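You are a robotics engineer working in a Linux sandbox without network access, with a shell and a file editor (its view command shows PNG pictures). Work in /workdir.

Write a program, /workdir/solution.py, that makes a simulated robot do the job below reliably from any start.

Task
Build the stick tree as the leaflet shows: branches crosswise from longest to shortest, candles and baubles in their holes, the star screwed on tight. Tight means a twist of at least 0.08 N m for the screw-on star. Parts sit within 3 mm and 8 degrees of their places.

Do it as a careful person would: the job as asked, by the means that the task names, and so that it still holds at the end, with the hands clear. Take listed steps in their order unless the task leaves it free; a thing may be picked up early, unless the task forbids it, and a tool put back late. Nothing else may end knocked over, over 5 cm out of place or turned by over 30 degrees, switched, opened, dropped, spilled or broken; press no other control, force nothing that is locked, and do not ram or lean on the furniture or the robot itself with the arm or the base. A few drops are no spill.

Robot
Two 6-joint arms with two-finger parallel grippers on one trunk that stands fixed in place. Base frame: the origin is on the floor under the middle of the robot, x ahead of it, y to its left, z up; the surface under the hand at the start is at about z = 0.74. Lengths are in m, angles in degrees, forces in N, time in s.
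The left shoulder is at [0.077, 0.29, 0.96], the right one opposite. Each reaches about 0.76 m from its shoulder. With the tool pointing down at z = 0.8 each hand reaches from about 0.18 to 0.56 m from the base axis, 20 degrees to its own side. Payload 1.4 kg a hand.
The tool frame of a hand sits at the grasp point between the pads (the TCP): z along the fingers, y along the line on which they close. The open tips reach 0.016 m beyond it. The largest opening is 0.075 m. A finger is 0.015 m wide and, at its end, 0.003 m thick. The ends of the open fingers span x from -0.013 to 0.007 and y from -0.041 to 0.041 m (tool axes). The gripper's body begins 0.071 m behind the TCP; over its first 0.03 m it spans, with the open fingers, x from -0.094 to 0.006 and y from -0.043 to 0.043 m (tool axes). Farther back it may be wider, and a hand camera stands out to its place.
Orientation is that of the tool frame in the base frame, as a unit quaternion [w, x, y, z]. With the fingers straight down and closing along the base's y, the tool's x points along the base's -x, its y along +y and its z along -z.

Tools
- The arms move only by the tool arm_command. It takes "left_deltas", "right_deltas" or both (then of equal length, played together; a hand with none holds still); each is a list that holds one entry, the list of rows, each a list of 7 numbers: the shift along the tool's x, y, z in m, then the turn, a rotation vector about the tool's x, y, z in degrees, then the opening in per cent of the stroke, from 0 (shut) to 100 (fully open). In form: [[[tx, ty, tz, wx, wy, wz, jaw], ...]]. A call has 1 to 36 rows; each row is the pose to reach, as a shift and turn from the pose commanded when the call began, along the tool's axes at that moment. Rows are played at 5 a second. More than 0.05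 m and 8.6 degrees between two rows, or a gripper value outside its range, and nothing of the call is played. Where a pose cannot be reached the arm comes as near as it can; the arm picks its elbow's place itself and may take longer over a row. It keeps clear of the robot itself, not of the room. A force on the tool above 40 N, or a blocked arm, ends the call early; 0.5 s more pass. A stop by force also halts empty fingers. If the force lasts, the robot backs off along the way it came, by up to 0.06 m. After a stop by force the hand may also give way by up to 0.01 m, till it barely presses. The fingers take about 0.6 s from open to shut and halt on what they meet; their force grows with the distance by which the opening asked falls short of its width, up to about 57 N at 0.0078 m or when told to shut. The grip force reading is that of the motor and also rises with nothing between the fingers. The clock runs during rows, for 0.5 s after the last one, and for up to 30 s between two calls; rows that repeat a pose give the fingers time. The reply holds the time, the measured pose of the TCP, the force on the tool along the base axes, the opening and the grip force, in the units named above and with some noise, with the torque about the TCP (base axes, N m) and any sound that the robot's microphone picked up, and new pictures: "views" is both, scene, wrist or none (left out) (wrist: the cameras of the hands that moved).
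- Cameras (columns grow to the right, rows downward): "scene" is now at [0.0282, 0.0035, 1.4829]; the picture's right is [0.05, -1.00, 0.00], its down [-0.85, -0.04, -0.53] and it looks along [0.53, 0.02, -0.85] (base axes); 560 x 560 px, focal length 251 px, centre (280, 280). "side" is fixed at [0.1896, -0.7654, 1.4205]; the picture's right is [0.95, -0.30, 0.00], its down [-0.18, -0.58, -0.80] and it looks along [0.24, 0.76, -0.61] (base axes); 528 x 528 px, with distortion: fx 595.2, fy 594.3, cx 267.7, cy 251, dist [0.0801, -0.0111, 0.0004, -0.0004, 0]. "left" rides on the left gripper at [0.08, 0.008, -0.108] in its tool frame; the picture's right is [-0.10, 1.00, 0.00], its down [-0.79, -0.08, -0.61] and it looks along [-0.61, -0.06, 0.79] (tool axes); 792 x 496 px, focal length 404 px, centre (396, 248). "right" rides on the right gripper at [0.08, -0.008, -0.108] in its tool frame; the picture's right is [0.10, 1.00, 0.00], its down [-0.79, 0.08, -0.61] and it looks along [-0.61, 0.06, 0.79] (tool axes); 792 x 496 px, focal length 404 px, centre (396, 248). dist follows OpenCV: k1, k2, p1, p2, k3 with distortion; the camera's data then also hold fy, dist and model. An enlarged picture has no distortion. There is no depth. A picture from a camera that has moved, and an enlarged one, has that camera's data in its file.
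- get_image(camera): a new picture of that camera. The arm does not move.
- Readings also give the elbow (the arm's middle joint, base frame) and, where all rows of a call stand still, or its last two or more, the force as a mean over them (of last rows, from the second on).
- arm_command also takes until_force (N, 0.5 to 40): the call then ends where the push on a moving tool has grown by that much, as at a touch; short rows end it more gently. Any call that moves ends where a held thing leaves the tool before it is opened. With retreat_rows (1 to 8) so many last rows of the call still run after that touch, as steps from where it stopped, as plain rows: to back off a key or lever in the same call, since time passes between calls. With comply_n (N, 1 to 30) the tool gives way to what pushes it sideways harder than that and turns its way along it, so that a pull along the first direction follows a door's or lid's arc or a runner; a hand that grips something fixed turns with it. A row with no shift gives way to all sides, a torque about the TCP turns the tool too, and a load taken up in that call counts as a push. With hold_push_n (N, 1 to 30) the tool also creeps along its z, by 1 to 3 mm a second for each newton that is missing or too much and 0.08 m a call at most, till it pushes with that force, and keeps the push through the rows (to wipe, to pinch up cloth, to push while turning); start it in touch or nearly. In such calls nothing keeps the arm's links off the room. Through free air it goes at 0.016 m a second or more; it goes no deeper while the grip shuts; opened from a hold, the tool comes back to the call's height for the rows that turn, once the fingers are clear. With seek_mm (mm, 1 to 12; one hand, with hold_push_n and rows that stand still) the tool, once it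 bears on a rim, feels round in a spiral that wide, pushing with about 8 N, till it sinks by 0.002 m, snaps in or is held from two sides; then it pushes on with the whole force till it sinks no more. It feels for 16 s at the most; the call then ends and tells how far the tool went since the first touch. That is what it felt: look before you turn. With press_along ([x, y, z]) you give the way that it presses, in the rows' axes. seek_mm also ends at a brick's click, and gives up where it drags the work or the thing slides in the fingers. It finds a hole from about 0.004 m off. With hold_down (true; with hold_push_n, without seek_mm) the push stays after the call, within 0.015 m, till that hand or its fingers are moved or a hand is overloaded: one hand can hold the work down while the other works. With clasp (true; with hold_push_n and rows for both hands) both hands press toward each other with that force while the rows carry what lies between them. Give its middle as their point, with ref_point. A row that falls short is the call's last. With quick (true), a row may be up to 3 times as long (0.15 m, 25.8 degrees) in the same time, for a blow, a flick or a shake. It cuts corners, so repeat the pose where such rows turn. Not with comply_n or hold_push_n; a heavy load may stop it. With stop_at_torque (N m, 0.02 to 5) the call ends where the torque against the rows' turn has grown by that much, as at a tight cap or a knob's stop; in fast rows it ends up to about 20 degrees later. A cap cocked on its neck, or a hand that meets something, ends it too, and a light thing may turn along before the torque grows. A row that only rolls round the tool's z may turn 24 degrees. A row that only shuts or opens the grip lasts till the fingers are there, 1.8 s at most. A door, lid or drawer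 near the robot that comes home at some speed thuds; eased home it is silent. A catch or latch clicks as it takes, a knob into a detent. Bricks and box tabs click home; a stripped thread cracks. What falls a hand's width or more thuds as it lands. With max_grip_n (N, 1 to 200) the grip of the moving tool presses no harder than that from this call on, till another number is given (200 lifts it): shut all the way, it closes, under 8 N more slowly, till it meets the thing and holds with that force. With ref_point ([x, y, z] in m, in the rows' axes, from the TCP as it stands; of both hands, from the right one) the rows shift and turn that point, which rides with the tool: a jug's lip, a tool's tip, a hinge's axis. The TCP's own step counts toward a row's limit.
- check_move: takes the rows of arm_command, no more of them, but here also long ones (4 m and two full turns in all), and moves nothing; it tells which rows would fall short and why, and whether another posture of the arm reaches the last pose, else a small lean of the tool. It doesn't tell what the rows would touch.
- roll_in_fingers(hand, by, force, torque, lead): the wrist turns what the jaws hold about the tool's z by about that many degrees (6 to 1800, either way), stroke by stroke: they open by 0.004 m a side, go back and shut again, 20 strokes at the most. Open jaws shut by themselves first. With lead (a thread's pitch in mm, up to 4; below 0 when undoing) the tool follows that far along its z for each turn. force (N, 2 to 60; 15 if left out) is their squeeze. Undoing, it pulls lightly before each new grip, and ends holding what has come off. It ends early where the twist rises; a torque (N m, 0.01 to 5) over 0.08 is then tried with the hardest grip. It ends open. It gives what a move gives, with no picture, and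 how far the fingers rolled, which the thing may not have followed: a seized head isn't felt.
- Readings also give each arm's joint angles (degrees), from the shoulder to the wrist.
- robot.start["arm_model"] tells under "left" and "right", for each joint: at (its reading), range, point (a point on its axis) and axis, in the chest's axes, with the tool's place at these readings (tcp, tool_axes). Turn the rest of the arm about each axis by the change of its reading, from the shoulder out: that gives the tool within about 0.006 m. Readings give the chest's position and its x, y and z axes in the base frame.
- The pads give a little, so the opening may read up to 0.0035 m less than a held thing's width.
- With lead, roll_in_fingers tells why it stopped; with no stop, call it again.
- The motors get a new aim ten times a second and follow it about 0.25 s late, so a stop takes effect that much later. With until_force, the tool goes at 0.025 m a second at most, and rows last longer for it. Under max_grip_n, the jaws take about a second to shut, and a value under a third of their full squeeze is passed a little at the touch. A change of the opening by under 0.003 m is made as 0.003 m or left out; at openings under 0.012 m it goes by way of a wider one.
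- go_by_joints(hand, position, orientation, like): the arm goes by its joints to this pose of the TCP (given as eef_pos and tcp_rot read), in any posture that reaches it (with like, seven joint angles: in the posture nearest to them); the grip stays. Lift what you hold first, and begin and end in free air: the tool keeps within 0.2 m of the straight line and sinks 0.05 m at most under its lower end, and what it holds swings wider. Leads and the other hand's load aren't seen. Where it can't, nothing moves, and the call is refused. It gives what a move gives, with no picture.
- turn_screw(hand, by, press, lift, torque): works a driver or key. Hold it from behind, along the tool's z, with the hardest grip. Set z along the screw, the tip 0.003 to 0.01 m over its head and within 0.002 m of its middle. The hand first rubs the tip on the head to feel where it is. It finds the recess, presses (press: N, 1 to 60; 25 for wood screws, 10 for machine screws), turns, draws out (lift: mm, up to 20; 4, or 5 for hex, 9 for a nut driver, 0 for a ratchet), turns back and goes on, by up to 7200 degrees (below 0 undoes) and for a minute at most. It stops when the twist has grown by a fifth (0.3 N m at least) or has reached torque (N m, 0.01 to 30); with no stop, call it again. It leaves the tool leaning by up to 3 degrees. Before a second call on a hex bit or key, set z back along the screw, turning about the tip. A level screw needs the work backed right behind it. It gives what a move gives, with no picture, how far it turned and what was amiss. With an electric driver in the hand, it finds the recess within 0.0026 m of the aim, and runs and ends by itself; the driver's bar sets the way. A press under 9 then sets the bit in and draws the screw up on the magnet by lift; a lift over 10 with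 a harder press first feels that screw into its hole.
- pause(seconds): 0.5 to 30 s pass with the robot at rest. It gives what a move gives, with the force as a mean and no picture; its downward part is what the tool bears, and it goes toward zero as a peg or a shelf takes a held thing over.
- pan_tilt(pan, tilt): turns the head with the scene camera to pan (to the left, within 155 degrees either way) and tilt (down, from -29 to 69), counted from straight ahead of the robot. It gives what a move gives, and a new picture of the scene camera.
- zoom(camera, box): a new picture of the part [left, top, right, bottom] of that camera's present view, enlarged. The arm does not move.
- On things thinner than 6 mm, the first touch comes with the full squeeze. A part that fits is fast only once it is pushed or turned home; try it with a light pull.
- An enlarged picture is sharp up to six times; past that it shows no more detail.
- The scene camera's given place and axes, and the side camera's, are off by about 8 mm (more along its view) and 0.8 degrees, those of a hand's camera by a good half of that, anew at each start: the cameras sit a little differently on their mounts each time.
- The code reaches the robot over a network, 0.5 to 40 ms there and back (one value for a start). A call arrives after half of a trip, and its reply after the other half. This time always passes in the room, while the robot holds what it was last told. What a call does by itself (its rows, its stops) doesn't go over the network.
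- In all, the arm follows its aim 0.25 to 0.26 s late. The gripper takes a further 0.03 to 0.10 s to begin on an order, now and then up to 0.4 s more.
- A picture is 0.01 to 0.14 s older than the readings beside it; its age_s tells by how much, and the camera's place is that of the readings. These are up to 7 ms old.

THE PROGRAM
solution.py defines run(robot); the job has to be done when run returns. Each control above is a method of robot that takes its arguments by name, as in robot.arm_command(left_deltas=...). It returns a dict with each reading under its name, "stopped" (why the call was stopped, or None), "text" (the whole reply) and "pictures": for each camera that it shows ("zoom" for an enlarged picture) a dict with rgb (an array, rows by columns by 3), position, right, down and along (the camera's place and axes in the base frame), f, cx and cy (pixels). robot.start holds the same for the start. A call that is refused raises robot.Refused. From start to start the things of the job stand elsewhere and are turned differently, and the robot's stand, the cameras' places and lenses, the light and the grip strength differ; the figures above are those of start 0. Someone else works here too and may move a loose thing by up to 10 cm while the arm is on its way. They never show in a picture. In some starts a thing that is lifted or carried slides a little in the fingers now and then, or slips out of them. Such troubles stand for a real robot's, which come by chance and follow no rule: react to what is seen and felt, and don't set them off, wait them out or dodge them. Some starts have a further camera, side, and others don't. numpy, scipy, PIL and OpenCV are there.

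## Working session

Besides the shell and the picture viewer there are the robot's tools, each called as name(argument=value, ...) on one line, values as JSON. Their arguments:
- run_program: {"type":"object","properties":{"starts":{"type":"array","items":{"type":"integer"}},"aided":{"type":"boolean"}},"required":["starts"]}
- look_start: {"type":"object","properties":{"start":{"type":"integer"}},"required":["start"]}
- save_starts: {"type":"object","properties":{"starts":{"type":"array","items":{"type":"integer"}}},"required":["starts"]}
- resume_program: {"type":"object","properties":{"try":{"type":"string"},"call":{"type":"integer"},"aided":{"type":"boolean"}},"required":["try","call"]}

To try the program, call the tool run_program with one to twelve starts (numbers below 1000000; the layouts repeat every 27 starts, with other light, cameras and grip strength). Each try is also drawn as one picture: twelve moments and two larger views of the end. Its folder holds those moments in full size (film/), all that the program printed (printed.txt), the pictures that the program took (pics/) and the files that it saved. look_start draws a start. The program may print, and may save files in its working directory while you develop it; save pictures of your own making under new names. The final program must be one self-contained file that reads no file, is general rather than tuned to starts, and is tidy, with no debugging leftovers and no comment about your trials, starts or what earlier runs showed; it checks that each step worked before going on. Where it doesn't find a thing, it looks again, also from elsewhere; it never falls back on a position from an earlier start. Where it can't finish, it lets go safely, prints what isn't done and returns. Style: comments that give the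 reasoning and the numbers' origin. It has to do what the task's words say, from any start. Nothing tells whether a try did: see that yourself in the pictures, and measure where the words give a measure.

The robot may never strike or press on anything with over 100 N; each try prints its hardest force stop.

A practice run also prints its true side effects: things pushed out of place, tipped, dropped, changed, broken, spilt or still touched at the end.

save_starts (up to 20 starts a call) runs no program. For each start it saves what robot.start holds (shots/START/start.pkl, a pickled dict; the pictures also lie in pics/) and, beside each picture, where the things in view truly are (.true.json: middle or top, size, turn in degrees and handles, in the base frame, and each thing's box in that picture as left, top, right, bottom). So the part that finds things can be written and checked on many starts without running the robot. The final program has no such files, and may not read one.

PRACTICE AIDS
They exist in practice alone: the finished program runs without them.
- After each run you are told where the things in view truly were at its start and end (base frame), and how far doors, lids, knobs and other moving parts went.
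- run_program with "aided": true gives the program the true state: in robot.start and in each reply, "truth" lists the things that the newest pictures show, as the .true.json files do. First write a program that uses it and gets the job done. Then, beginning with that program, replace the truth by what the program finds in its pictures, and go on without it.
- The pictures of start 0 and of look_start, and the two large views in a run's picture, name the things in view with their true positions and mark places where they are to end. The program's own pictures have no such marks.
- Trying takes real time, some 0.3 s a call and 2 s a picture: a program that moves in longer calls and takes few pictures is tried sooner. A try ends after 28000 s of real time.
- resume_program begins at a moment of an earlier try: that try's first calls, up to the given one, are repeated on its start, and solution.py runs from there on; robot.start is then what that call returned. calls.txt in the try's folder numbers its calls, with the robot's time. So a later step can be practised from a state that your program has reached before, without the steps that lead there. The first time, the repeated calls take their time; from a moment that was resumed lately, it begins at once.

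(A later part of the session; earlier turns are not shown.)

```bash
cd /workdir; cat src/plan.py src/parts.py src/body.py
```

```text
# ---------------------------------------------------------------- choosing how to hold a part

STAND_OFF = 0.045  # a hand comes in and leaves over this length


class Hold:
    """The tool's pose T in a part's frame: turned by R, with the part's point `at` at `contact` between the pads."""

    def __init__(self, R, at, contact, width, cost):
        self.T, self.width, self.cost = pose(R, np.subtract(at, R @ contact)), width, cost


def down_to(R, at, floor, up):
    """Where `at` lies between the pads when the fingertips are 3 mm above `floor`, measured along `up`."""
    lowest = (FINGER[:, :3] * (1, 0, 1) @ (R.T @ up) - FINGER[:, 3]).min()
    return R.T @ up * (np.dot(at, up) - floor - 0.003 + lowest)


def all_holds(name):
    """The holds for a part. Fingers that lean by some 40 degrees reach both the table and the tree, and their
    camera sees the hole, so other leans cost more; those near 90 are for setting up a part that lies."""
    if name == "rod":
        for pitch, height in itertools.product((55, 65, 75, 85, 95, 110), (0.075, 0.1, 0.125)):
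            for flip in (0, 180) if pitch > 80 else (0,):
                yield Hold(tool_axes(0, pitch) @ rot_z(flip), height * UP, (-0.002, 0, 0.004 if pitch < 70 else 0.011),
                           ROD_WIDTH, abs(pitch - 55) / 30 + 10 * height)
    elif name == "candle":
        for pitch, height in itertools.product((0, 15, 30, 40, 50, 60, 70, 80, 90, 110), (0.036, 0.045)):
            for flip in (0, 180) if pitch > 80 else (0,):
                deep = 0.007 if pitch < 60 and height < 0.04 else 0.012
                yield Hold(tool_axes(0, pitch) @ rot_z(flip), height * UP, (-0.002, 0, deep),
                           CANDLE_WIDTH, (abs(pitch - 40) / 25) ** 1.5 + 100 * (height - 0.036))
    elif name == "bauble":
        for pitch, roll in itertools.product((0, 15, 30, 40, 50, 60, 70, 85, 100), (0, 20, -20, 40, -40)):
            for flip in (0, 180) if pitch > 65 and not roll else (0,):
                yield Hold(tool_axes(0, pitch) @ rot([0, 0, np.radians(roll + flip)]), BALL_CENTRE * UP,
                           (-0.0015, 0, 0.0105), 2 * BALL_RADIUS, (abs(pitch - 40) / 25) ** 1.5 + abs(roll) / 15)
    elif name == "star":
        tips = UP * (STAR_CENTRE + STAR_OUTER * math.sin(np.radians(18)))
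        for pitch, flip in itertools.product((60, 70, 80, 90, 105, 120), (0, 180)):
            R = tool_axes(90, pitch) @ rot_z(flip)
            contact = down_to(R, tips, -SLEEVE_WIDTH / 2, np.array([0, -1.0, 0])) * (0, 0, 1) + (-0.002, 0, 0)
            yield Hold(R, tips, contact, 2 * STAR_OUTER * math.cos(np.radians(18)), abs(pitch - 75) / 30)
    else:
        end = SHAPES[name].length / 2
        for pitch, off in itertools.product((0, 15, 28, 35, 42, 50), (0, 0.012, 0.022, 0.035, 0.05, 0.062)):
            for roll, width, half in ((0, BRANCH_WIDTH, BRANCH_HEIGHT / 2), (90, BRANCH_HEIGHT, BRANCH_WIDTH / 2),
                                      (-90, BRANCH_HEIGHT, BRANCH_WIDTH / 2)) if off < end - 0.012 else ():
                turn = rot([np.radians(roll), 0, 0])
                R, at = turn @ tool_axes(0, pitch), np.array([-off, 0, 0])
                contact = down_to(R, at, -half, turn[:, 2]) + R.T @ (0.006 * math.sin(np.radians(pitch)), 0, 0)
                yield Hold(R, at, contact, width, abs(pitch - 38) / 30 + 15 * abs(off - 0.03) + abs(roll) / 30)


@lru_cache(maxsize=None)
def holds(name):
    """The holds in which the part stays clear of the gripper's body, cheapest first."""
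    body = PALM["left"], FINGER[FINGER[:, 2] < -0.04] * (1, 0, 1, 1)
    solids = Solids([part(name, np.eye(4))])
    return sorted((h for h in all_holds(name) if solids.gap(moved_beads(h.T, np.vstack(body))) > 0.008),
                  key=lambda h: h.cost)


@lru_cache(maxsize=None)
def twins(name, seated=False):
    """The turns that leave a part as it is. A star that is being seated may face any way."""
    step = 90 if name == "rod" else 5 if name == "candle" and seated else 15 if name in ("candle", "bauble") or seated and name == "star" else 180
    return [pose(rot_z(a)) for a in range(0, 360, step)]


def stand_off(tool, length=STAND_OFF):
    return shifted(tool, length * unit(UP - tool[:3, 2]))


class Reach:
    """An arm at a part: the part's pose, how far each finger stands off it when open, and what that costs."""

    def __init__(self, arm, hold, T, lift, play, cost):
        self.arm, self.hold, self.T, self.lift, self.play, self.cost = arm, hold, T, lift, play, cost

    @property
    def opening(self):
        return min(FULL_OPENING, self.hold.width + 2 * max(self.play, 0.0018))  # the least step of the jaws is 3 mm


def tightness(solids, beads, tool):
    """Below 1 where there is room: the fingertips need 1.3 mm, and what is farther from them more, up to 10 mm."""
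    need = np.minimum(0.0008 + 0.035 * np.linalg.norm(beads[:, :3] - tool[:3, 3], axis=1), 0.01)
    return float((need / np.maximum(solids.gaps(beads), 1e-6)).max())


class Spot:
    """Where a hand is to take or leave a part: at one of `poses`, and held `lift` higher on the way."""

    def __init__(self, name, poses, lift, solids, seated=False):
        self.name, self.lift, self.solids, self.known = name, lift, solids, {}
        self.poses = [(T @ turn, i) for i, T in enumerate(poses) for turn in twins(name, seated)
                      if solids["left"].gap(moved_beads(shifted(T @ turn, lift * UP), SHAPES[name].beads)) > 0.001]

    def reach(self, arm, hold):
        if (arm, hold) not in self.known:
            self.known[arm, hold] = self.cheapest(arm, hold)
        return self.known[arm, hold]

    def cheapest(self, arm, hold):
        """The best way for an arm to come here with a hold and to leave again, or None. Later poses cost more."""
        options, solids, best = [], self.solids[arm.hand], None
        for T, rank in self.poses:
            tool = T @ hold.T
            qs = [arm.solve(tool) if tool[2, 2] < 0.2 else None]
            if arm.room(qs[0]) > 3:
                qs += [arm.solve(stand_off(tool)), arm.solve(shifted(tool, self.lift * UP))]
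                room = min(map(arm.room, qs))
                # With the wrist bent far to a side two joints nearly line up, and small moves need large turns.
                if room > 3:
                    options.append((6 / room + 0.3 / math.cos(qs[0][4]) ** 2 + 0.5 * rank, T, tool, qs))
        for cost, T, tool, qs in sorted(options, key=lambda o: o[0]):
            whole = None
            for play in (0.0006, 0.002, 0.004, 0.008):
                carried = hand_beads(arm.hand, min(FULL_OPENING, hold.width + 2 * play))
                tight = tightness(solids, moved_beads(tool, carried), tool)
                if tight > 1 or best and cost + 0.25 + 3 * max(tight, whole or 0) ** 2 > best.cost - 0.1:
                    break
                whole = whole or max(tightness(solids, arm.beads(q, carried), arm.tool(q))
                                     for q in qs + [(qs[0] + qs[1]) / 2, (qs[0] + qs[2]) / 2])
                total = cost + 0.002 / max(play, 0.001) + 3 * max(tight, whole) ** 2
                if whole < 1 and (best is None or total < best.cost):
                    best = Reach(arm, hold, T, self.lift, play, total)
        return best


def best_move(arms, *spots, limit=12.0):
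    """The cheapest arm and hold that serve at all the spots: its cost and a Reach for each spot, or None."""
    best = None
    for hold, arm in itertools.product(holds(spots[0].name), arms):
        cost, found = hold.cost, []
        for spot in spots:
            # No spot costs less than 0.7, which saves trying most holds.
            reach = spot.reach(arm, hold) if cost + 0.7 * (len(spots) - len(found)) < limit else None
            if reach is None:
                break
            found.append(reach)
            cost += reach.cost
        if len(found) == len(spots) and cost < limit:
            best, limit = (cost, *found), cost
    return best
# ---------------------------------------------------------------- the kit
# Sizes are measured from enlarged pictures of the parts. Each part's z is its upright direction.

BRANCH_LENGTHS = (0.250, 0.225, 0.200, 0.175, 0.150, 0.125, 0.100, 0.075)
BRANCH_WIDTH, BRANCH_HEIGHT, SQUARE_HOLE = 0.028, 0.020, 0.013
ORNAMENT_ON = {0: "candle", 1: "candle", 4: "bauble", 5: "bauble"}  # by the branch's level, as on the leaflet
ROUND_HOLE, HOLE_FROM_END = 0.0067, 0.011
SOCKET_TOP, SOCKET_DEPTH, BOARD_HEIGHT = 0.060, 0.040, 0.009
ROD_WIDTH, ROD_SHAFT, ROD_NECK, ROD_LENGTH = 0.012, 0.198, 0.202, 0.212
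STEM_WIDTH, STEM_LENGTH, CHAMFER = 0.006, 0.013, 0.0013
CANDLE_WIDTH, CANDLE_TOP, FLAME_TOP = 0.013, 0.0485, 0.064
BALL_RADIUS, BALL_CENTRE = 0.0095, 0.0217
STAR_OUTER, STAR_INNER, STAR_THICKNESS, STAR_CENTRE, SLEEVE_WIDTH = 0.030, 0.0135, 0.012, 0.034, 0.015
RACK_HEIGHT, RACK_HOLES = 0.0147, (-0.0825, -0.0275, 0.0275, 0.0825)


def foot_shape():
    s = Shape().prism(oblong(0.114), 0, 0.020, "red", radius=0.003, low_weight=0.3)
    s.prism(oblong(0.0378), 0.020, SOCKET_TOP, "brown", low="seam", radius=0.0003)
    s.hole(oblong(0.0131), SOCKET_TOP, "brown")
    return s.box((0.114, 0.114), 0, 0.020).box((0.0378, 0.0378), 0.020, SOCKET_TOP)


def block_shape(x, y, height, holes=()):
    s = Shape().prism(oblong(x, y), 0, height, "brown", low_weight=0.3).box((x, y), 0, height)
    for at in holes:
        s.hole(circle(ROUND_HOLE, (0, at)), height, "brown")
    return s


def rod_shape():
    s = Shape().prism(oblong(ROD_WIDTH), 0.002, ROD_SHAFT, "wood")
    s.prism(oblong(0.75 * ROD_WIDTH), 0, 0.002, "any", taper=1 / 0.75, high=None)
    s.prism(oblong(ROD_WIDTH), ROD_SHAFT, ROD_NECK, "wood", taper=0.75, low=None)
    s.prism(circle(0.006), ROD_NECK, ROD_LENGTH - 0.0013, "brass", smooth=True, low=None, high=None)
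    s.prism(circle(0.006), ROD_LENGTH - 0.0013, ROD_LENGTH, "brass", taper=0.6, smooth=True, low=None)
    return s.box((ROD_WIDTH, ROD_WIDTH), 0, ROD_NECK).post(0.006, ROD_NECK, ROD_LENGTH)


def branch_shape(level):
    length = BRANCH_LENGTHS[level]
    s = Shape().prism(oblong(length, BRANCH_WIDTH), -BRANCH_HEIGHT / 2, BRANCH_HEIGHT / 2, "green", radius=0.0004,
                      end_weight=3)  # only the ends tell the branches apart
    for up in (1, -1):
        s.hole(oblong(SQUARE_HOLE), up * BRANCH_HEIGHT / 2, "green", up, weight=3)
    for end in (-1, 1) if level in ORNAMENT_ON else ():
        s.hole(circle(ROUND_HOLE, (end * (length / 2 - HOLE_FROM_END), 0)), BRANCH_HEIGHT / 2, "green")
    s.length = length
    return s.box((length, BRANCH_WIDTH), -BRANCH_HEIGHT / 2, BRANCH_HEIGHT / 2)


def stem_shape():
    s = Shape().prism(circle(STEM_WIDTH), CHAMFER, STEM_LENGTH, "wood", smooth=True, low=None, high=None)
    s.prism(circle(STEM_WIDTH / 1.5), 0, CHAMFER, "wood", taper=1.5, smooth=True, high=None)
    return s.post(STEM_WIDTH, 0, STEM_LENGTH)


def candle_shape():
    s = stem_shape().prism(circle(CANDLE_WIDTH), STEM_LENGTH, CANDLE_TOP, "white", smooth=True)
    s.prism(circle(0.0045), CANDLE_TOP, 0.054, "flame", taper=1.5, smooth=True, low=None, high=None)
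    s.prism(circle(0.0068), 0.054, FLAME_TOP, "flame", taper=0.25, smooth=True, low=None, high=None)
    return s.post(CANDLE_WIDTH, STEM_LENGTH, CANDLE_TOP).post(0.007, CANDLE_TOP, FLAME_TOP)


def bauble_shape():
    s = stem_shape().ball((0, 0, BALL_CENTRE), BALL_RADIUS, "red")
    return s.post(2 * BALL_RADIUS, BALL_CENTRE - BALL_RADIUS, BALL_CENTRE + BALL_RADIUS)


def star_shape():
    """The star stands in its x-z plane, on the mouth of its sleeve."""
    angle = np.radians(90 + 36 * np.arange(10))
    outline = np.column_stack([np.cos(angle), np.sin(angle)]) * np.tile([STAR_OUTER, STAR_INNER], 5)[:, None]
    frame, half = pose(rot([np.pi / 2, 0, 0]), (0, 0, STAR_CENTRE)), STAR_THICKNESS / 2
    s = Shape().prism(outline, -half, half, "yellow", convex=False, frame=frame)
    for i in range(0, 10, 2):
        s.lump(apply(frame, [(*outline[j % 10], z) for j in (i - 1, i, i + 1, i + 5) for z in (-half, half)]))
        arm = frame @ pose(rot_z(np.degrees(angle[i])))
        s.box((0.018, 0.014), -half, half, (0.009, 0), arm).box((0.011, 0.006), -half, half, (0.0235, 0), arm)
    s.prism(circle(SLEEVE_WIDTH), 0, 0.020, "brass", smooth=True, high=None)
    return s.post(SLEEVE_WIDTH, 0, 0.024)


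SHAPES = {"foot": foot_shape(), "rod": rod_shape(), "candle": candle_shape(), "bauble": bauble_shape(), "star": star_shape()}
SHAPES.update({f"branch {i + 1}": branch_shape(i) for i in range(len(BRANCH_LENGTHS))})

# How far a fit may move a part (m along, degrees about the base axes): one that was just found, one that
# stands in a hole, and one that was measured before.
FOUND = ((0.01, 0.01, 0.004), (6, 6, 10))
SEATED = ((0.001, 0.001, 0.0005), (1, 1, 2))
NUDGED = (0.001, 1)
TOUCHED = ((0.002, 0.002, 0.001), (1.5, 1.5, 2.5))  # the play in the holes lets the parts of the tree shift so far
DRIFT = (0.0003, 0.3)  # added after each look, so that old pictures fade
FLAT_DRIFT = ((0.0003, 0.0003, 0.00001), (0.002, 0.002, 0.3))
SLID = ((0.002, 0.002, 0.0001), (0.02, 0.02, 1.5))  # the foot, once the tree has been touched


def part(name, T, doubt=FOUND):
    return Thing(SHAPES[name], T, doubt, name)


LYING = rot([0, np.pi / 2, 0])  # lays a part's upright direction along x


def resting(name):
    """A turn in which a part rests on a level top, and how high its origin is then."""
    return {"rod": (LYING, ROD_WIDTH / 2), "candle": (LYING, CANDLE_WIDTH / 2), "bauble": (np.eye(3), 0.0),
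            "star": (LYING @ rot_z(90), SLEEVE_WIDTH / 2)}.get(name, (np.eye(3), BRANCH_HEIGHT / 2))


def fixtures(frame):
    """The rod's holder, the racks and the board, in the frame of the place where the foot is set out."""
    def at(x, y):
        return frame @ pose(None, (x, y, 0))

    rack = block_shape(0.027, 0.205, RACK_HEIGHT, RACK_HOLES)
    board = Shape().prism(oblong(0.319, 0.800), -BOARD_HEIGHT, 0, "wood", low=None).box((0.319, 0.800), -0.03, 0)
    return [Thing(block_shape(0.032, 0.036, 0.0297), at(0.125, 0.075), name="holder"),
            Thing(rack, at(0.1233, 0.2477), name="rack"), Thing(rack, at(0.1233, -0.2477), name="rack"),
            Thing(board, at(-0.0105, 0), name="board")]


def surroundings(frame):
    """What the arms have to keep off besides the kit: the table, the peg, the leaflet, the tray and the walls."""
    s = Shape().box((1.2, 3.0), -0.3, -BOARD_HEIGHT, (0.385, 0)).post(0.006, -0.003, 0.009, (0.123, -0.075))
    s.box((0.25, 0.46), 0, 0.12, (0.39, 0.197)).box((0.2, 0.46), 0, 0.28, (0.43, 0.197))
    s.box((0.13, 0.11), -0.02, 0.02, (0.25, -0.185))
    s.box((0.2, 3.0), 0, 1.0, (0.57, 0)).box((3.0, 0.2), -0.5, 1.0, (0, 0.75))
    return Thing(s, frame, name="room")


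def robot_stand():
    """The plate that the arms stand on, and the post of the head."""
    s = Shape().box((0.26, 0.86), 0.82, 0.895, (0.035, 0)).post(0.09, 0.85, 1.6).post(0.2, 1.4, 1.62, (0.02, 0))
    s.lump(list(itertools.product((-0.095, 0.168), (-0.43, 0.43), (0.82, 0.895))))
    return Thing(s, np.eye(4), name="stand")
# ---------------------------------------------------------------- room for the arms
# An arm is a string of beads (x, y, z, radius), measured from pictures that one hand took of the other.

FULL_OPENING = 0.075


def finger_beads():
    """One finger with its pad at y = 0. Rows: tool z, least and most x, thickness."""
    rows = ((0.0142, -0.009, 0.005, 0.0036), (0.009, -0.014, 0.0055, 0.004), (0.003, -0.019, 0.006, 0.0046),
            (-0.003, -0.024, 0.006, 0.0056), (-0.010, -0.030, 0.0065, 0.0075), (-0.019, -0.037, 0.007, 0.011),
            (-0.030, -0.050, 0.008, 0.015), (-0.046, -0.096, 0.009, 0.021))
    return np.array([(x, t / 2, z, t / 2) for z, low, high, t in rows
                     for x in np.linspace(low + t / 2, high - t / 2, int((high - low) / max(t, 0.0055)) + 1)])


def palm_beads(hand):
    beads = [(x, y, -0.070, 0.015) for x in np.linspace(-0.083, -0.011, 4) for y in np.linspace(-0.033, 0.033, 4)]
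    beads += [(-0.044, 0, z, 0.033) for z in (-0.1, -0.125, -0.15, -0.175)] + [(-0.078, 0, -0.1, 0.02)]
    beads += [(x, 0.004 * SIDE[hand], -0.118, 0.013) for x in np.linspace(0, 0.06, 5)]
    return np.array(beads + [(0.083, 0.008 * SIDE[hand], -0.115, 0.019)])


FINGER = finger_beads()
PALM = {hand: palm_beads(hand) for hand in HANDS}


def moved_beads(T, beads):
    return np.column_stack([beads[:, :3] @ T[:3, :3].T + T[:3, 3], beads[:, 3]])


def hand_beads(hand, opening):
    """Both fingers and the gripper's body, in the tool's frame."""
    finger = FINGER + (0, opening / 2, 0, 0)
    return np.vstack([finger, finger * (1, -1, 1, 1), PALM[hand]])


def link_weights():
    """The links' beads as mixtures of shoulder, elbow, forearm's root, wrist, hand's root and the motor that
    stands out from there, with their radii."""
    spans = ((0, 1, 6, 0.042), (1, 2, 2, 0.05), (2, 3, 7, 0.04), (3, 4, 2, 0.045), (4, 5, 3, 0.036))
    rows = [(np.eye(6)[a] * (1 - s) + np.eye(6)[b] * s, r) for a, b, n, r in spans for s in np.linspace(0, 1, n)]
    return np.array([w for w, _ in rows[1:]]), np.array([r for _, r in rows[1:]])


LINK_MIX, LINK_RADII = link_weights()


def arm_beads(hand, q, carried):
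    """The whole arm at joint angles q; `carried` are the beads that ride in the tool's frame."""
    T, points, axes = chain(hand, q)
    root = points[2] + rot(axes[1] * (q[1] - q[2]))[:, 2] * FOREARM[1]
    knots = np.array([points[1], points[2], root, points[3], points[4], points[4] + 0.068 * axes[4]])
    return np.vstack([np.column_stack([LINK_MIX @ knots, LINK_RADII]), moved_beads(T, carried)])


class Solids:
    """Things to keep off, and the beads of another arm, for quick measures of the gap to them."""

    def __init__(self, things, beads=None):
        rows = [(inv(t.T @ T), half, radius) for t in things for T, half, radius in t.shape.solids]
        self.turn = np.hstack([T[:3, :3].T for T, _, _ in rows])
        self.shift = np.hstack([T[:3, 3] for T, _, _ in rows])
        self.half, self.radius = np.hstack([half for _, half, _ in rows]), np.array([r for _, _, r in rows])
        self.beads = beads

    def gaps(self, beads):
        """For each bead, the distance to the nearest solid; below 0 inside one."""
        out = abs(beads[:, :3] @ self.turn + self.shift) - self.half
        x, y, z = out[:, 0::3], out[:, 1::3], out[:, 2::3]
        far = np.sqrt(np.maximum(x, 0) ** 2 + np.maximum(y, 0) ** 2 + np.maximum(z, 0) ** 2)
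        far = (far + np.minimum(np.maximum(np.maximum(x, y), z), 0) - self.radius).min(1)
        if self.beads is not None:
            far = np.minimum(far, (cdist(beads[:, :3], self.beads[:, :3]) - self.beads[:, 3]).min(1))
        return far - beads[:, 3]

    def gap(self, beads):
        return float(self.gaps(beads).min())


class Cover:
    """Beads as something that hides what lies behind them from a camera."""

    def __init__(self, beads, margin=0.0015, carrier=None):
        self.beads, self.margin, self.carrier = beads, margin, carrier
        self.T, self.shape, self.bounds = np.eye(4), self, (np.zeros(3), np.inf)

    def hides(self, eye, points, margin):
        centres = self.beads[:, :3] - eye
        apart = np.linalg.norm(centres, axis=1)
        keep = apart > self.beads[:, 3] + 0.03  # a hand's camera is not hidden by its own mount
        sight = points - eye
        length = np.linalg.norm(sight, axis=1, keepdims=True)
        along = sight / length @ centres[keep].T
        reach = np.clip(along, 0, length)
        return (apart[keep] ** 2 - 2 * along * reach + reach ** 2 < (self.beads[keep, 3] + margin) ** 2).any(1)


def find_way(start, goal, beads_at, joint_room, solids, margin, rng):
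    """Joint angles from start to goal whose straight links keep `margin` from the solids, or None.
    Two trees grow toward each other, from near the direct line outward; then corners are cut."""
    ends = [(q, beads_at(q), solids.gap(beads_at(q))) for q in (start, goal)]
    least_room = min(2, joint_room(start) - 0.1, joint_room(goal) - 0.1)

    def room(q):
        """The gap beyond what is asked. An end that lies closer than the margin has to be left at a slope."""
        beads = beads_at(q)
        need = min([margin] + [g - 0.003 + 0.2 * abs(beads - b).max() for _, b, g in ends])
        if joint_room(q) < least_room:
            return -1.0
        return solids.gap(beads) - need

    def reach(a, b):
        """The share of the way from a to b that is free."""
        length, s = max(abs(b - a) @ (0.6, 0.6, 0.5, 0.3, 0.25, 0.15), 1e-6), 0.0
        step = 0.004
        while s < 1:
            ahead = min(1.0, s + step / length)
            spare = room(a + ahead * (b - a))
            if spare < 0:
                return s
            s, step = ahead, max(0.006, spare)
        return 1.0

    if reach(start, goal) == 1:
        return [start, goal]
    trees = [[[start]], [[goal]]]
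    for attempt in range(600):
        aim = start + rng.random() * (goal - start) + rng.normal(size=6) * min(0.15 + attempt / 150, 0.9)
        aim[1] -= 0.1
        ways = []
        for tree in trees if attempt % 2 else trees[::-1]:
            near = min(tree, key=lambda way: abs(way[-1] - aim).sum())
            share = reach(near[-1], aim)
            if share < 0.15:
                break
            aim = near[-1] + (share if share == 1 else 0.8 * share) * (aim - near[-1])
            tree.append(near + [aim])
            ways.append(tree[-1])
        if len(ways) == 2 and np.allclose(ways[0][-1], ways[1][-1]):
            first, second = ways if attempt % 2 else ways[::-1]
            way = first + second[-2::-1]
            for _ in range(25):
                i, j = np.sort(rng.integers(0, len(way) - 1, 2))
                a, b = (way[k] + rng.choice([0, rng.random(), 1]) * (way[k + 1] - way[k]) for k in (i, j))
                if i < j and reach(a, b) == 1:
                    way = way[:i + 1] + [a, b] + way[j + 1:]
                    way = [q for k, q in enumerate(way) if k == 0 or abs(q - way[k - 1]).max() > 1e-9]
            return way
    return None
```

```bash
cd /workdir; cat src/rig.py src/scout.py src/eye.py
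```

```text
# ---------------------------------------------------------------- moving and looking


# How far a held part may lie from where it was last seen, in the tool's axes: the pads keep it centred and aligned.
GRIPPED = ((0.0015, 0.0005, 0.0015), (1, 2, 1))
SLIDING = ((0.005, 0.0005, 0.005), (1.5, 5, 1.5))


class Trouble(Exception):
    """A step did not go as it was planned."""


def in_axes(R, covariance):
    """A covariance of shift and turn, turned by R."""
    M = np.kron(np.eye(2), R)
    return M @ doubt_matrix(covariance) @ M.T


class Rig:
    """The robot, with what is known of its arms and of the table."""

    def __init__(self, robot):
        self.robot = robot
        self.arms = {hand: Arm(hand, robot.start) for hand in HANDS}
        self.rng = np.random.default_rng(1)
        self.bench = self.head = self.head_lens = None

    def other(self, arm):
        return self.arms[OTHER[arm.hand]]

    def note(self, reply, moved=None, path=()):
        for arm in self.arms.values():
            if arm.hand + "_eef_pos" in reply:
                arm.moved(list(path) if arm is moved else [], read_angles(reply, arm.hand))
                arm.opening = max(0.0, reply[arm.hand + "_gripper_width"])
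        return reply

    def anchor(self, arm, aim):
        """Rows count from the commanded pose, which only this call sets outright."""
        T = forward(arm.hand, np.clip(aim, JOINT_LOW + 0.01, JOINT_HIGH - 0.01))
        x, y, z, w = Rotation.from_matrix(T[:3, :3]).as_quat().tolist()
        self.note(self.robot.go_by_joints(hand=arm.hand, position=T[:3, 3].tolist(), orientation=[w, x, y, z]))
        arm.aim, arm.adrift = inverse(arm.hand, T), False

    def play(self, arm, aims, jaw=None, **options):
        """Command these motor angles, a row each."""
        arm.jaw = arm.jaw if jaw is None else min(jaw, FULL_OPENING)
        rows, last = [], arm.aim
        for aim in aims:
            aim = np.clip(aim, JOINT_LOW + 0.003, JOINT_HIGH - 0.003)
            far, turn = gap(forward(arm.hand, last), forward(arm.hand, aim))
            n = 1 + int(max(far / 0.047, turn / 8.0))  # under the limits for a row
            rows += [last + (aim - last) * (i + 1) / n for i in range(n)]
            last = aim
        for chunk in (rows[i:i + 36] for i in range(0, len(rows), 36)):
            back, deltas, path = inv(forward(arm.hand, arm.aim)), [], [arm.read]
            down, up = (arm.lead(going, chunk[-1]) for going in (-1, 1))
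            for aim in chunk:
                D = back @ forward(arm.hand, aim)
                deltas.append([*D[:3, 3].tolist(), *np.degrees(rotvec(D[:3, :3])).tolist(), 100 * arm.jaw / FULL_OPENING])
                path.append(np.clip(path[-1], aim - up, aim - down))
            reply = self.robot.arm_command(**{arm.hand + "_deltas": [deltas]}, **options)
            # Over a long way the rows tell best how a joint came to rest; over a short one the readings do.
            path = np.where(np.ptp(path, axis=0) > 0.02, np.array(path) - path[-1] + read_angles(reply, arm.hand), arm.read)
            self.note(reply, arm, path)
            arm.aim = chunk[-1]
            self.check(reply)
        return reply

    def check(self, reply):
        """A call that ends early leaves both arms commanded to about where they are."""
        cut_short = reply["stopped"] or "out of reach" in reply["text"]
        for arm in self.arms.values() if cut_short else ():
            arm.aim, arm.adrift = arm.read.copy(), True
        for arm in self.arms.values():
            if arm.held and arm.opening < 0.003:  # no part is thinner than its stem, 6 mm
                name, arm.held = arm.held.name, None
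                raise Trouble(f"the {name} slipped out of the fingers")
        if cut_short:
            raise Trouble(reply["stopped"] or "an arm fell short")

    def glide(self, arm, path, free=True, **options):
        """Follow true joint angles, a row each, with the command leading each joint by its lag. The wrist is slow
        and needs two more rows at the end. A move that is `free` of all touch shows how large the lags are."""
        start = turning = arm.q
        going, aims, steps = np.zeros(6), [], np.diff([start] + path, axis=0)
        for q, step in zip(path, steps):
            way = np.sign(q - turning) * (abs(q - turning) > 0.002)
            going = np.where(way != 0, way, going)
            turning = np.where((q - turning) * going > 0, q, turning)
            aims.append(arm.motors(q) - arm.model[LASH] * np.where(going != 0, going, arm.lash) + arm.lead(going, q, step))
        reply = self.play(arm, aims + 2 * aims[-1:], **options)
        if free:
            # A joint that had hardly any way to go at the end may not have moved at all.
            run_up = ((path[-1] - np.array([start] + path)) * going).max(0)
            going = going * (run_up > 1.5 * np.sqrt(np.diag(arm.scatter(arm.q))))
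            arm.lash = np.where(going != 0, going, arm.lash)
            DEV.log.note('lag', hand=arm.hand, going=going, q=arm.q, lag=arm.aim - arm.read, told=arm.lead(going, arm.q, steps[-1]), way=abs(arm.q - start).max(), last=steps[-1], held=arm.held and arm.held.name, load=arm.lead(going, arm.q) - arm.lag_terms(going, arm.q, 0.0) @ arm.lag)
            arm.learn_lag(going, abs(arm.q - start).max(), steps[-1])
        return reply

    def obstacles(self, arm, but=()):
        return Solids(self.bench.things(but) + self.bench.room, self.other(arm).beads())

    def travel(self, arm, goal, jaw=None):
        """Go through free air to true joint angles, the slower the closer things are."""
        solids = Solids(self.bench.things() + self.bench.room + [self.bench.carpet], self.other(arm).beads())
        carried = arm.carried(None if jaw is None else max(jaw, arm.opening))
        way = None
        unsure = math.sqrt(np.trace(arm.camera().doubt[:3, :3]))
        for margin in (0.022 + unsure, 0.01 + unsure):
            way = way or find_way(arm.q, goal, lambda q: arm.beads(q, carried), arm.room, solids, margin, self.rng)
        if way is None:
            raise Trouble(f"no free way for the {arm.hand} arm")
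        path, step = [], 0.008
        for a, b in zip(way, way[1:]):
            s = 0.0
            while s < 1:
                beads = arm.beads(a + s * (b - a), carried)
                rate = max(100 * np.linalg.norm(arm.beads(a + (s + 0.01) * (b - a), carried) - beads, axis=1).max(), 1e-6)
                step = min(0.045, step + 0.015, 0.006 + 0.6 * max(solids.gap(beads), 0), 0.01 + 0.5 * (1 - s) * rate)
                s = min(1.0, s + step / rate)
                path.append(a + s * (b - a))
        self.glide(arm, path, jaw=jaw)
        DEV.say('travel', arm.hand, len(path), 'rows, miss', (difference(arm.tool(), arm.tool(goal))[:3] * 1000).round(1), np.degrees(arm.q - goal).round(2), arm.held and arm.held.name)

    def line(self, arm, T, step=0.01, **options):
        """Take the tool straight to a pose."""
        start = arm.tool()
        far, turn = gap(start, T)
        n = 1 + int(max(far, turn / 400) / step)
        path = [arm.solve(blend(start, T, (i + 1) / n)) for i in range(n)]
        if min(arm.room(q) for q in path) < -1:
            raise Trouble(f"a straight way is out of the {arm.hand} arm's reach")
        return self.glide(arm, path, **options)

    def run_up(self, arm, q, away=UP):
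        """A small step back from joint angles q, toward `away`, from which every joint has a way to go.

        Each command lands with a scatter that the joints share. It cancels at the tool only if all of them
        move; with one of them stuck, the others put the tool some millimetres off."""
        J = jacobian(arm.hand, q)
        steps = np.random.default_rng(0).normal(size=(3000, 6)) * (1, 1, 1, 2, 2, 2) + (*away, 0, 0, 0)
        backs = steps @ np.linalg.pinv(J, 0.01).T
        backs *= (2.2 * np.sqrt(np.diag(arm.scatter(q))) / abs(backs)).max(1, keepdims=True)
        steps = backs @ J.T
        along = np.maximum(steps[:, :3] @ away, 0.001)
        aside = np.linalg.norm(steps[:, :3] - along[:, None] * away, axis=1)
        return backs[np.argmin(aside + 0.25 * along + 0.05 * np.linalg.norm(steps[:, 3:], axis=1))]

    def settle(self, arm, T, point=(0, 0, 0), within=(0.001, 0.001, 0.001), tries=6, away=UP):
        """Bring a point of the tool to where it is at pose T, by the readings, in as many short run-ups as
        it takes. Returns what is still missing."""
        q = arm.solve(T)
        if arm.room(q) < -1:
            raise Trouble(f"a pose is out of the {arm.hand} arm's reach")
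        back = q + self.run_up(arm, q, away)
        for attempt in range(tries + 1):
            miss = apply(T, point) - apply(arm.tool(), point)
            DEV.say('   settle', (miss * 1000).round(1), 'back', (difference(arm.tool(back), T)[:3] * 1000).round(1) if not attempt else '')
            if attempt == tries or (abs(miss) < within).all() and gap(T, arm.tool())[1] < 1.2:
                return miss
            self.glide(arm, [back, back, q])

    def set_jaw(self, arm, *openings, **options):
        """Take the jaws through these openings, a row each."""
        rows = [[0, 0, 0, 0, 0, 0, 100 * min(1.0, max(0.0, opening / FULL_OPENING))] for opening in openings]
        arm.jaw = rows[-1][6] / 100 * FULL_OPENING
        self.check(self.note(self.robot.arm_command(**{arm.hand + "_deltas": [rows]}, **options)))

    def covers(self, cameras=None):
        return [Cover(arm.beads(carried=arm.carried(held=False)), 0.002, (cameras or {}).get(arm.hand))
                for arm in self.arms.values()]

    def hand_picture(self, arm):
        picture = self.robot.get_image(camera=arm.hand)["pictures"][arm.hand]
        arm.moved([], nearest_angles(arm.hand, told_pose(picture) @ inv(arm.told_mount), arm.read))
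        return picture

    def head_view(self, points, size=None):
        """An enlarged picture from the head that holds the points, stitched from several if need be."""
        f, centre, width = self.head_lens
        local = apply(inv(self.head.T), points)
        uv = centre + f * local[:, :2] / local[:, 2:]
        size = size or int(np.clip(np.ptp(uv, axis=0).max(), width / 6 + 1, width))
        edges = []
        for low, high in zip(np.clip(uv.min(0), 0, width), np.clip(uv.max(0), 0, width)):
            n = max(1, int(np.ceil((high - low - 12) / (size - 10))))
            starts = np.linspace(low, high - size, n) if n > 1 else np.array([(low + high - size) / 2])
            edges.append(np.clip(starts, 0, width - size).astype(int).tolist())
        pictures = [self.robot.zoom(camera="scene", box=[x, y, x + size, y + size])["pictures"]["zoom"]
                    for x, y in itertools.product(*edges)]
        return View(stitched(pictures), self.head)

    def find_held(self, arm, views, others):
        """A part may have slid between the pads, and pivoted about the line on which they close."""
        tool, best = arm.tool(), None
        views = [view.fixed() for view in views]
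        for pivot in (None, 0, 7, -7, 15, -15, 25, -25, 40, -40):
            T = tool @ turned(arm.grip, (0, np.radians(pivot or 0), 0), np.array([0, 0, 0.008]))
            guess = Thing(arm.held.shape, T, in_axes(tool[:3, :3], GRIPPED if pivot is None else SLIDING))
            traces = fit([(view, guess) for view in views], others, 0 if pivot is None else 0.008, (3, 2, 1.2), 5)
            score = agreement(traces) * min(1, sum(t.n for t in traces) / 30)
            if best is None or score > best[0] + 0.04:
                best = score, guess.T
            if best[0] > 0.82:
                break
        DEV.say('   held', arm.held.name, '%.2f' % best[0], pivot, (difference(inv(tool) @ best[1], arm.grip) * 1000).round(1))
        return best[1]

    def look(self, arms, head_at=None):
        """Fit all that the hands' cameras show, and the head's around `head_at`: the arms' models, the parts and
        what is held are brought up to date. Each part gets `seen`, its count of edge points, and `score`."""
        pictures = [self.hand_picture(arm) for arm in arms]
        cameras = {hand: arm.camera() for hand, arm in self.arms.items()}
        views = [View(picture, cameras[arm.hand]) for arm, picture in zip(arms, pictures)]
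        if head_at is not None:
            views.append(self.head_view(head_at + 0.1 * np.array([(0, -1, 0.3), (0, 1, -1)])))
        holders = [arm for arm in self.arms.values() if arm.held]
        covers = self.covers(cameras) + self.bench.room[1:]
        for arm in holders:
            arm.held.T = self.find_held(arm, views, self.bench.things() + covers)
            arm.held.carrier, arm.held.doubt = cameras[arm.hand], in_axes(arm.tool()[:3, :3], GRIPPED)
        things = self.bench.things() + [arm.held for arm in holders]
        before = [t.T for t in things]
        pairs = [(view, t) for view in views for t in things if view.shows(t)]
        unsure = max(leeway(view, self.bench.fixed[0]) for view in views) > 0.008
        traces = fit(pairs, things + covers, None, (5, 4, 2, 1.2) if unsure else (3, 1.8, 1.2))
        trusted = all(agreement([t for t in traces if t.view is view]) > 0.45 for view in views[:len(arms)])
        for thing, T in zip(things, before):
            own = [t for t in traces if t.thing is thing]
            thing.seen, thing.score = sum(t.n for t in own), agreement(own)
            if thing.carrier is None and thing.doubt is not None:
                if surprise(thing, T) > 25:
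                    thing.score = 0.0
                if trusted and thing.score > 0.65:
                    thing.doubt = thing.covariance + doubt_matrix(FLAT_DRIFT if thing is self.bench.foot else DRIFT)
                else:
                    thing.T = T
        for arm in holders:
            if arm.held.score > 0.4:
                arm.grip = arm.mount @ inv(cameras[arm.hand].T) @ arm.held.T
            arm.held.carrier = None
        for arm in arms if trusted else ():
            if hasattr(cameras[arm.hand], "covariance"):
                arm.learn(cameras[arm.hand])
        DEV.look(self, views, traces)
        return trusted
# ---------------------------------------------------------------- getting to know the table

KIT = ["rod", "star"] + [f"branch {i + 1}" for i in range(len(BRANCH_LENGTHS))] + 4 * ["candle", "bauble"]
PARKED = {hand: pose(tool_axes(0, 0), (0.26, 0.42 * SIDE[hand], 1.0)) for hand in HANDS}  # out of the head's view


class Scout(Rig):
    """Finds the parts, and places to look at them from."""

    def wake(self):
        """Take the arms out of the way, find the foot, and fit the head's and the hands' cameras."""
        for arm in self.arms.values():
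            self.anchor(arm, inverse(arm.hand, shifted(forward(arm.hand, arm.read), (-0.01, 0, 0.01))))
            self.line(arm, PARKED[arm.hand], 0.04, jaw=FULL_OPENING)
            camera = Thing(None, arm.told_mount.copy(), (0.004, 0.3))
            fingers = Thing(finger_outline(FULL_OPENING), np.eye(4))
            views = [View(picture, camera) for picture in (self.robot.start["pictures"][arm.hand], self.hand_picture(arm))]
            traces = fit([(view, fingers) for view in views], search=0.008, rounds=(4, 3, 2, 1.2), spacing=4)
            DEV.say('fingers', arm.hand, [round(t.agreement(), 2) for t in traces], difference(camera.T, arm.told_mount) * 1000)
            arm.camera_mount = camera.T
            arm.adopt()
        for pan, tilt in ((0, 58), (0, 48), (20, 58), (-20, 58)):
            picture = self.robot.pan_tilt(pan=pan, tilt=tilt)["pictures"]["scene"]
            self.head = Thing(None, told_pose(picture), (0.02, 2), "head")
            self.head_lens = picture["f"], np.array([picture["cx"], picture["cy"]]), picture["rgb"].shape[1]
            foot = find_foot(View(picture, self.head))
            if foot is not None:
                break
        else:
            raise Trouble("the tree's foot is not to be seen")
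        view = self.table_view(foot)
        closer = find_foot(view)
        self.bench = Bench(foot if closer is None else closer)
        fit([(view, thing) for thing in self.bench.things() if thing.name != "board"], search=0.012, rounds=(4, 3))
        traces = fit([(view, thing) for thing in self.bench.things()], rounds=(3, 2, 1.2))
        DEV.say('head', [round(t.agreement(), 2) for t in traces], self.bench.frame[:3, 3], heading(self.bench.frame[:, 0]))
        self.head.doubt = 4 * self.head.covariance  # it was fitted to things that are only a few pixels high
        self.survey(view)
        for arm in self.arms.values():
            self.calibrate(arm)

    def table_view(self, foot):
        corners = list(itertools.product((-0.24, 0.3), (-0.56, 0.56), (0,)))
        return self.head_view(apply(foot, corners), 160)

    def wanted(self):
        """The names of the parts that should lie about."""
        placed = self.bench.built + [arm.held for arm in self.arms.values() if arm.held]
        return list((Counter(KIT) - Counter(t.name for t in placed)).elements())

    def park(self, arm):
        if gap(arm.tool(), PARKED[arm.hand])[0] > 0.04:
            self.travel(arm, arm.solve(PARKED[arm.hand]))
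        if arm.adrift:
            self.anchor(arm, arm.aim)

    def survey(self, view=None):
        """Bring the loose parts up to date with the head's camera."""
        if view is None:
            for arm in self.arms.values():
                self.park(arm)
            view = self.table_view(self.bench.frame)
        view.camera = self.head.copy()
        self.bench.look_over(view, self.wanted(), self.covers())
        self.overview = view
        DEV.say('survey', [(t.name, t.p.round(3).tolist()) for t in self.bench.loose], 'missing', self.bench.missing(self.wanted()))

    def viewpoint(self, arm, points, merit=None, avoid=None, margin=0.02, distances=(0.18, 0.22, 0.28)):
        """Joint angles from which a hand's camera sees the points past its own fingers, or None. `merit` rates
        a line of sight (camera to points); the arm keeps `margin` from all things and from the beads `avoid`."""
        points = np.atleast_2d(points)
        other = self.other(arm)
        things = self.bench.things() + self.bench.room
        solids = Solids(things, other.beads() if avoid is None else np.vstack([avoid, other.beads()]))
        screens = things + [Cover(other.beads(carried=other.carried(held=False)))]
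        options = []
        for azimuth, pitch in itertools.product(range(-180, 180, 15), range(0, 110, 15)):
            R = tool_axes(azimuth, pitch)
            for far, aside in itertools.product(distances, (0, -0.4, 0.4)):
                sight = far * R @ unit((-0.32, aside, 0.95))  # 20 degrees over the picture's middle, clear of the fingertips
                q = arm.solve(pose(R, points.mean(0) - sight - R @ arm.mount[:3, 3]))
                if arm.room(q) > 5:
                    worth = (merit(sight) if merit else 0.2 / far) - 0.1 * abs(aside) - 0.02 * abs(q - arm.q).sum()
                    options.append((worth, points.mean(0) - sight, q))
        best = None, None
        for worth, eye, q in sorted(options, key=lambda o: -o[0]):
            if best[0] is not None and worth <= best[0]:
                break
            worth -= hidden(eye, points, screens, 0.001).mean()
            if (best[0] is None or worth > best[0]) and solids.gap(arm.beads(q)) > margin:
                best = worth, q
        return best[1]

    def calibrate(self, arm):
        """Look at the table from a few very different postures, which settles the arm's model."""
        for turn in range(8):
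            spot = apply(self.bench.frame, (0.04, SIDE[arm.hand] * (0.0, 0.16, -0.04, 0.1)[turn % 4], 0.03))
            toward = tool_axes(SIDE[arm.hand] * (-35, -85, -10, 40, -70, 0, 70, -40)[turn], (40, 60, 75, 45, 40, 30, 50, 70)[turn])[:, 2]
            unsure = math.sqrt(np.trace(arm.camera().doubt[:3, :3]))
            q = self.viewpoint(arm, spot, lambda sight: unit(sight) @ toward, None, 0.035 + 1.5 * unsure, (0.24, 0.3, 0.38))
            if q is not None:
                self.travel(arm, q)
                before = arm.tool()
                ok = self.look([arm])
                DEV.say('calib', arm.hand, ok, 'unsure %.1f' % (unsure * 1000), 'moved', gap(before, arm.tool()))
        self.park(arm)
def finger_outline(opening):
    """The edges of both fingers as the hand's own camera sees them (tool frame), fitted to many pictures."""
    outer = np.array([(2.1, 5.3, 15.9), (4.9, 7.8, -11.1), (4.6, 18.9, -37)]) / 1000 + (0, opening / 2, 0)
    inner = np.array([(-6.5, 0.4, 16.1), (-20.3, 0.7, 2.3), (-47.9, 2.5, -29)]) / 1000 + (0, opening / 2, 0)
    s = Shape()
    for k in (-1, 1):
        A, B = outer * (1, k, 1), inner * (1, k, 1)
        for i in range(2):
            s.edge(A[i], A[i + 1], (1, 0, 0), unit((-1, k, 0)), "black")
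            s.edge(B[i], B[i + 1], (0, -k, 0), unit((-1, 0, 1)), "black")
        tip = np.array([A[0, 0], k * (opening / 2 + 0.0003), A[0, 2]])
        s.edge(tip, B[0], (0, -k, 0), (0, 0, 1), "black", weight=0.5)
        s.edge(tip, A[0], (1, 0, 0), (0, 0, 1), "black")
    return s
```

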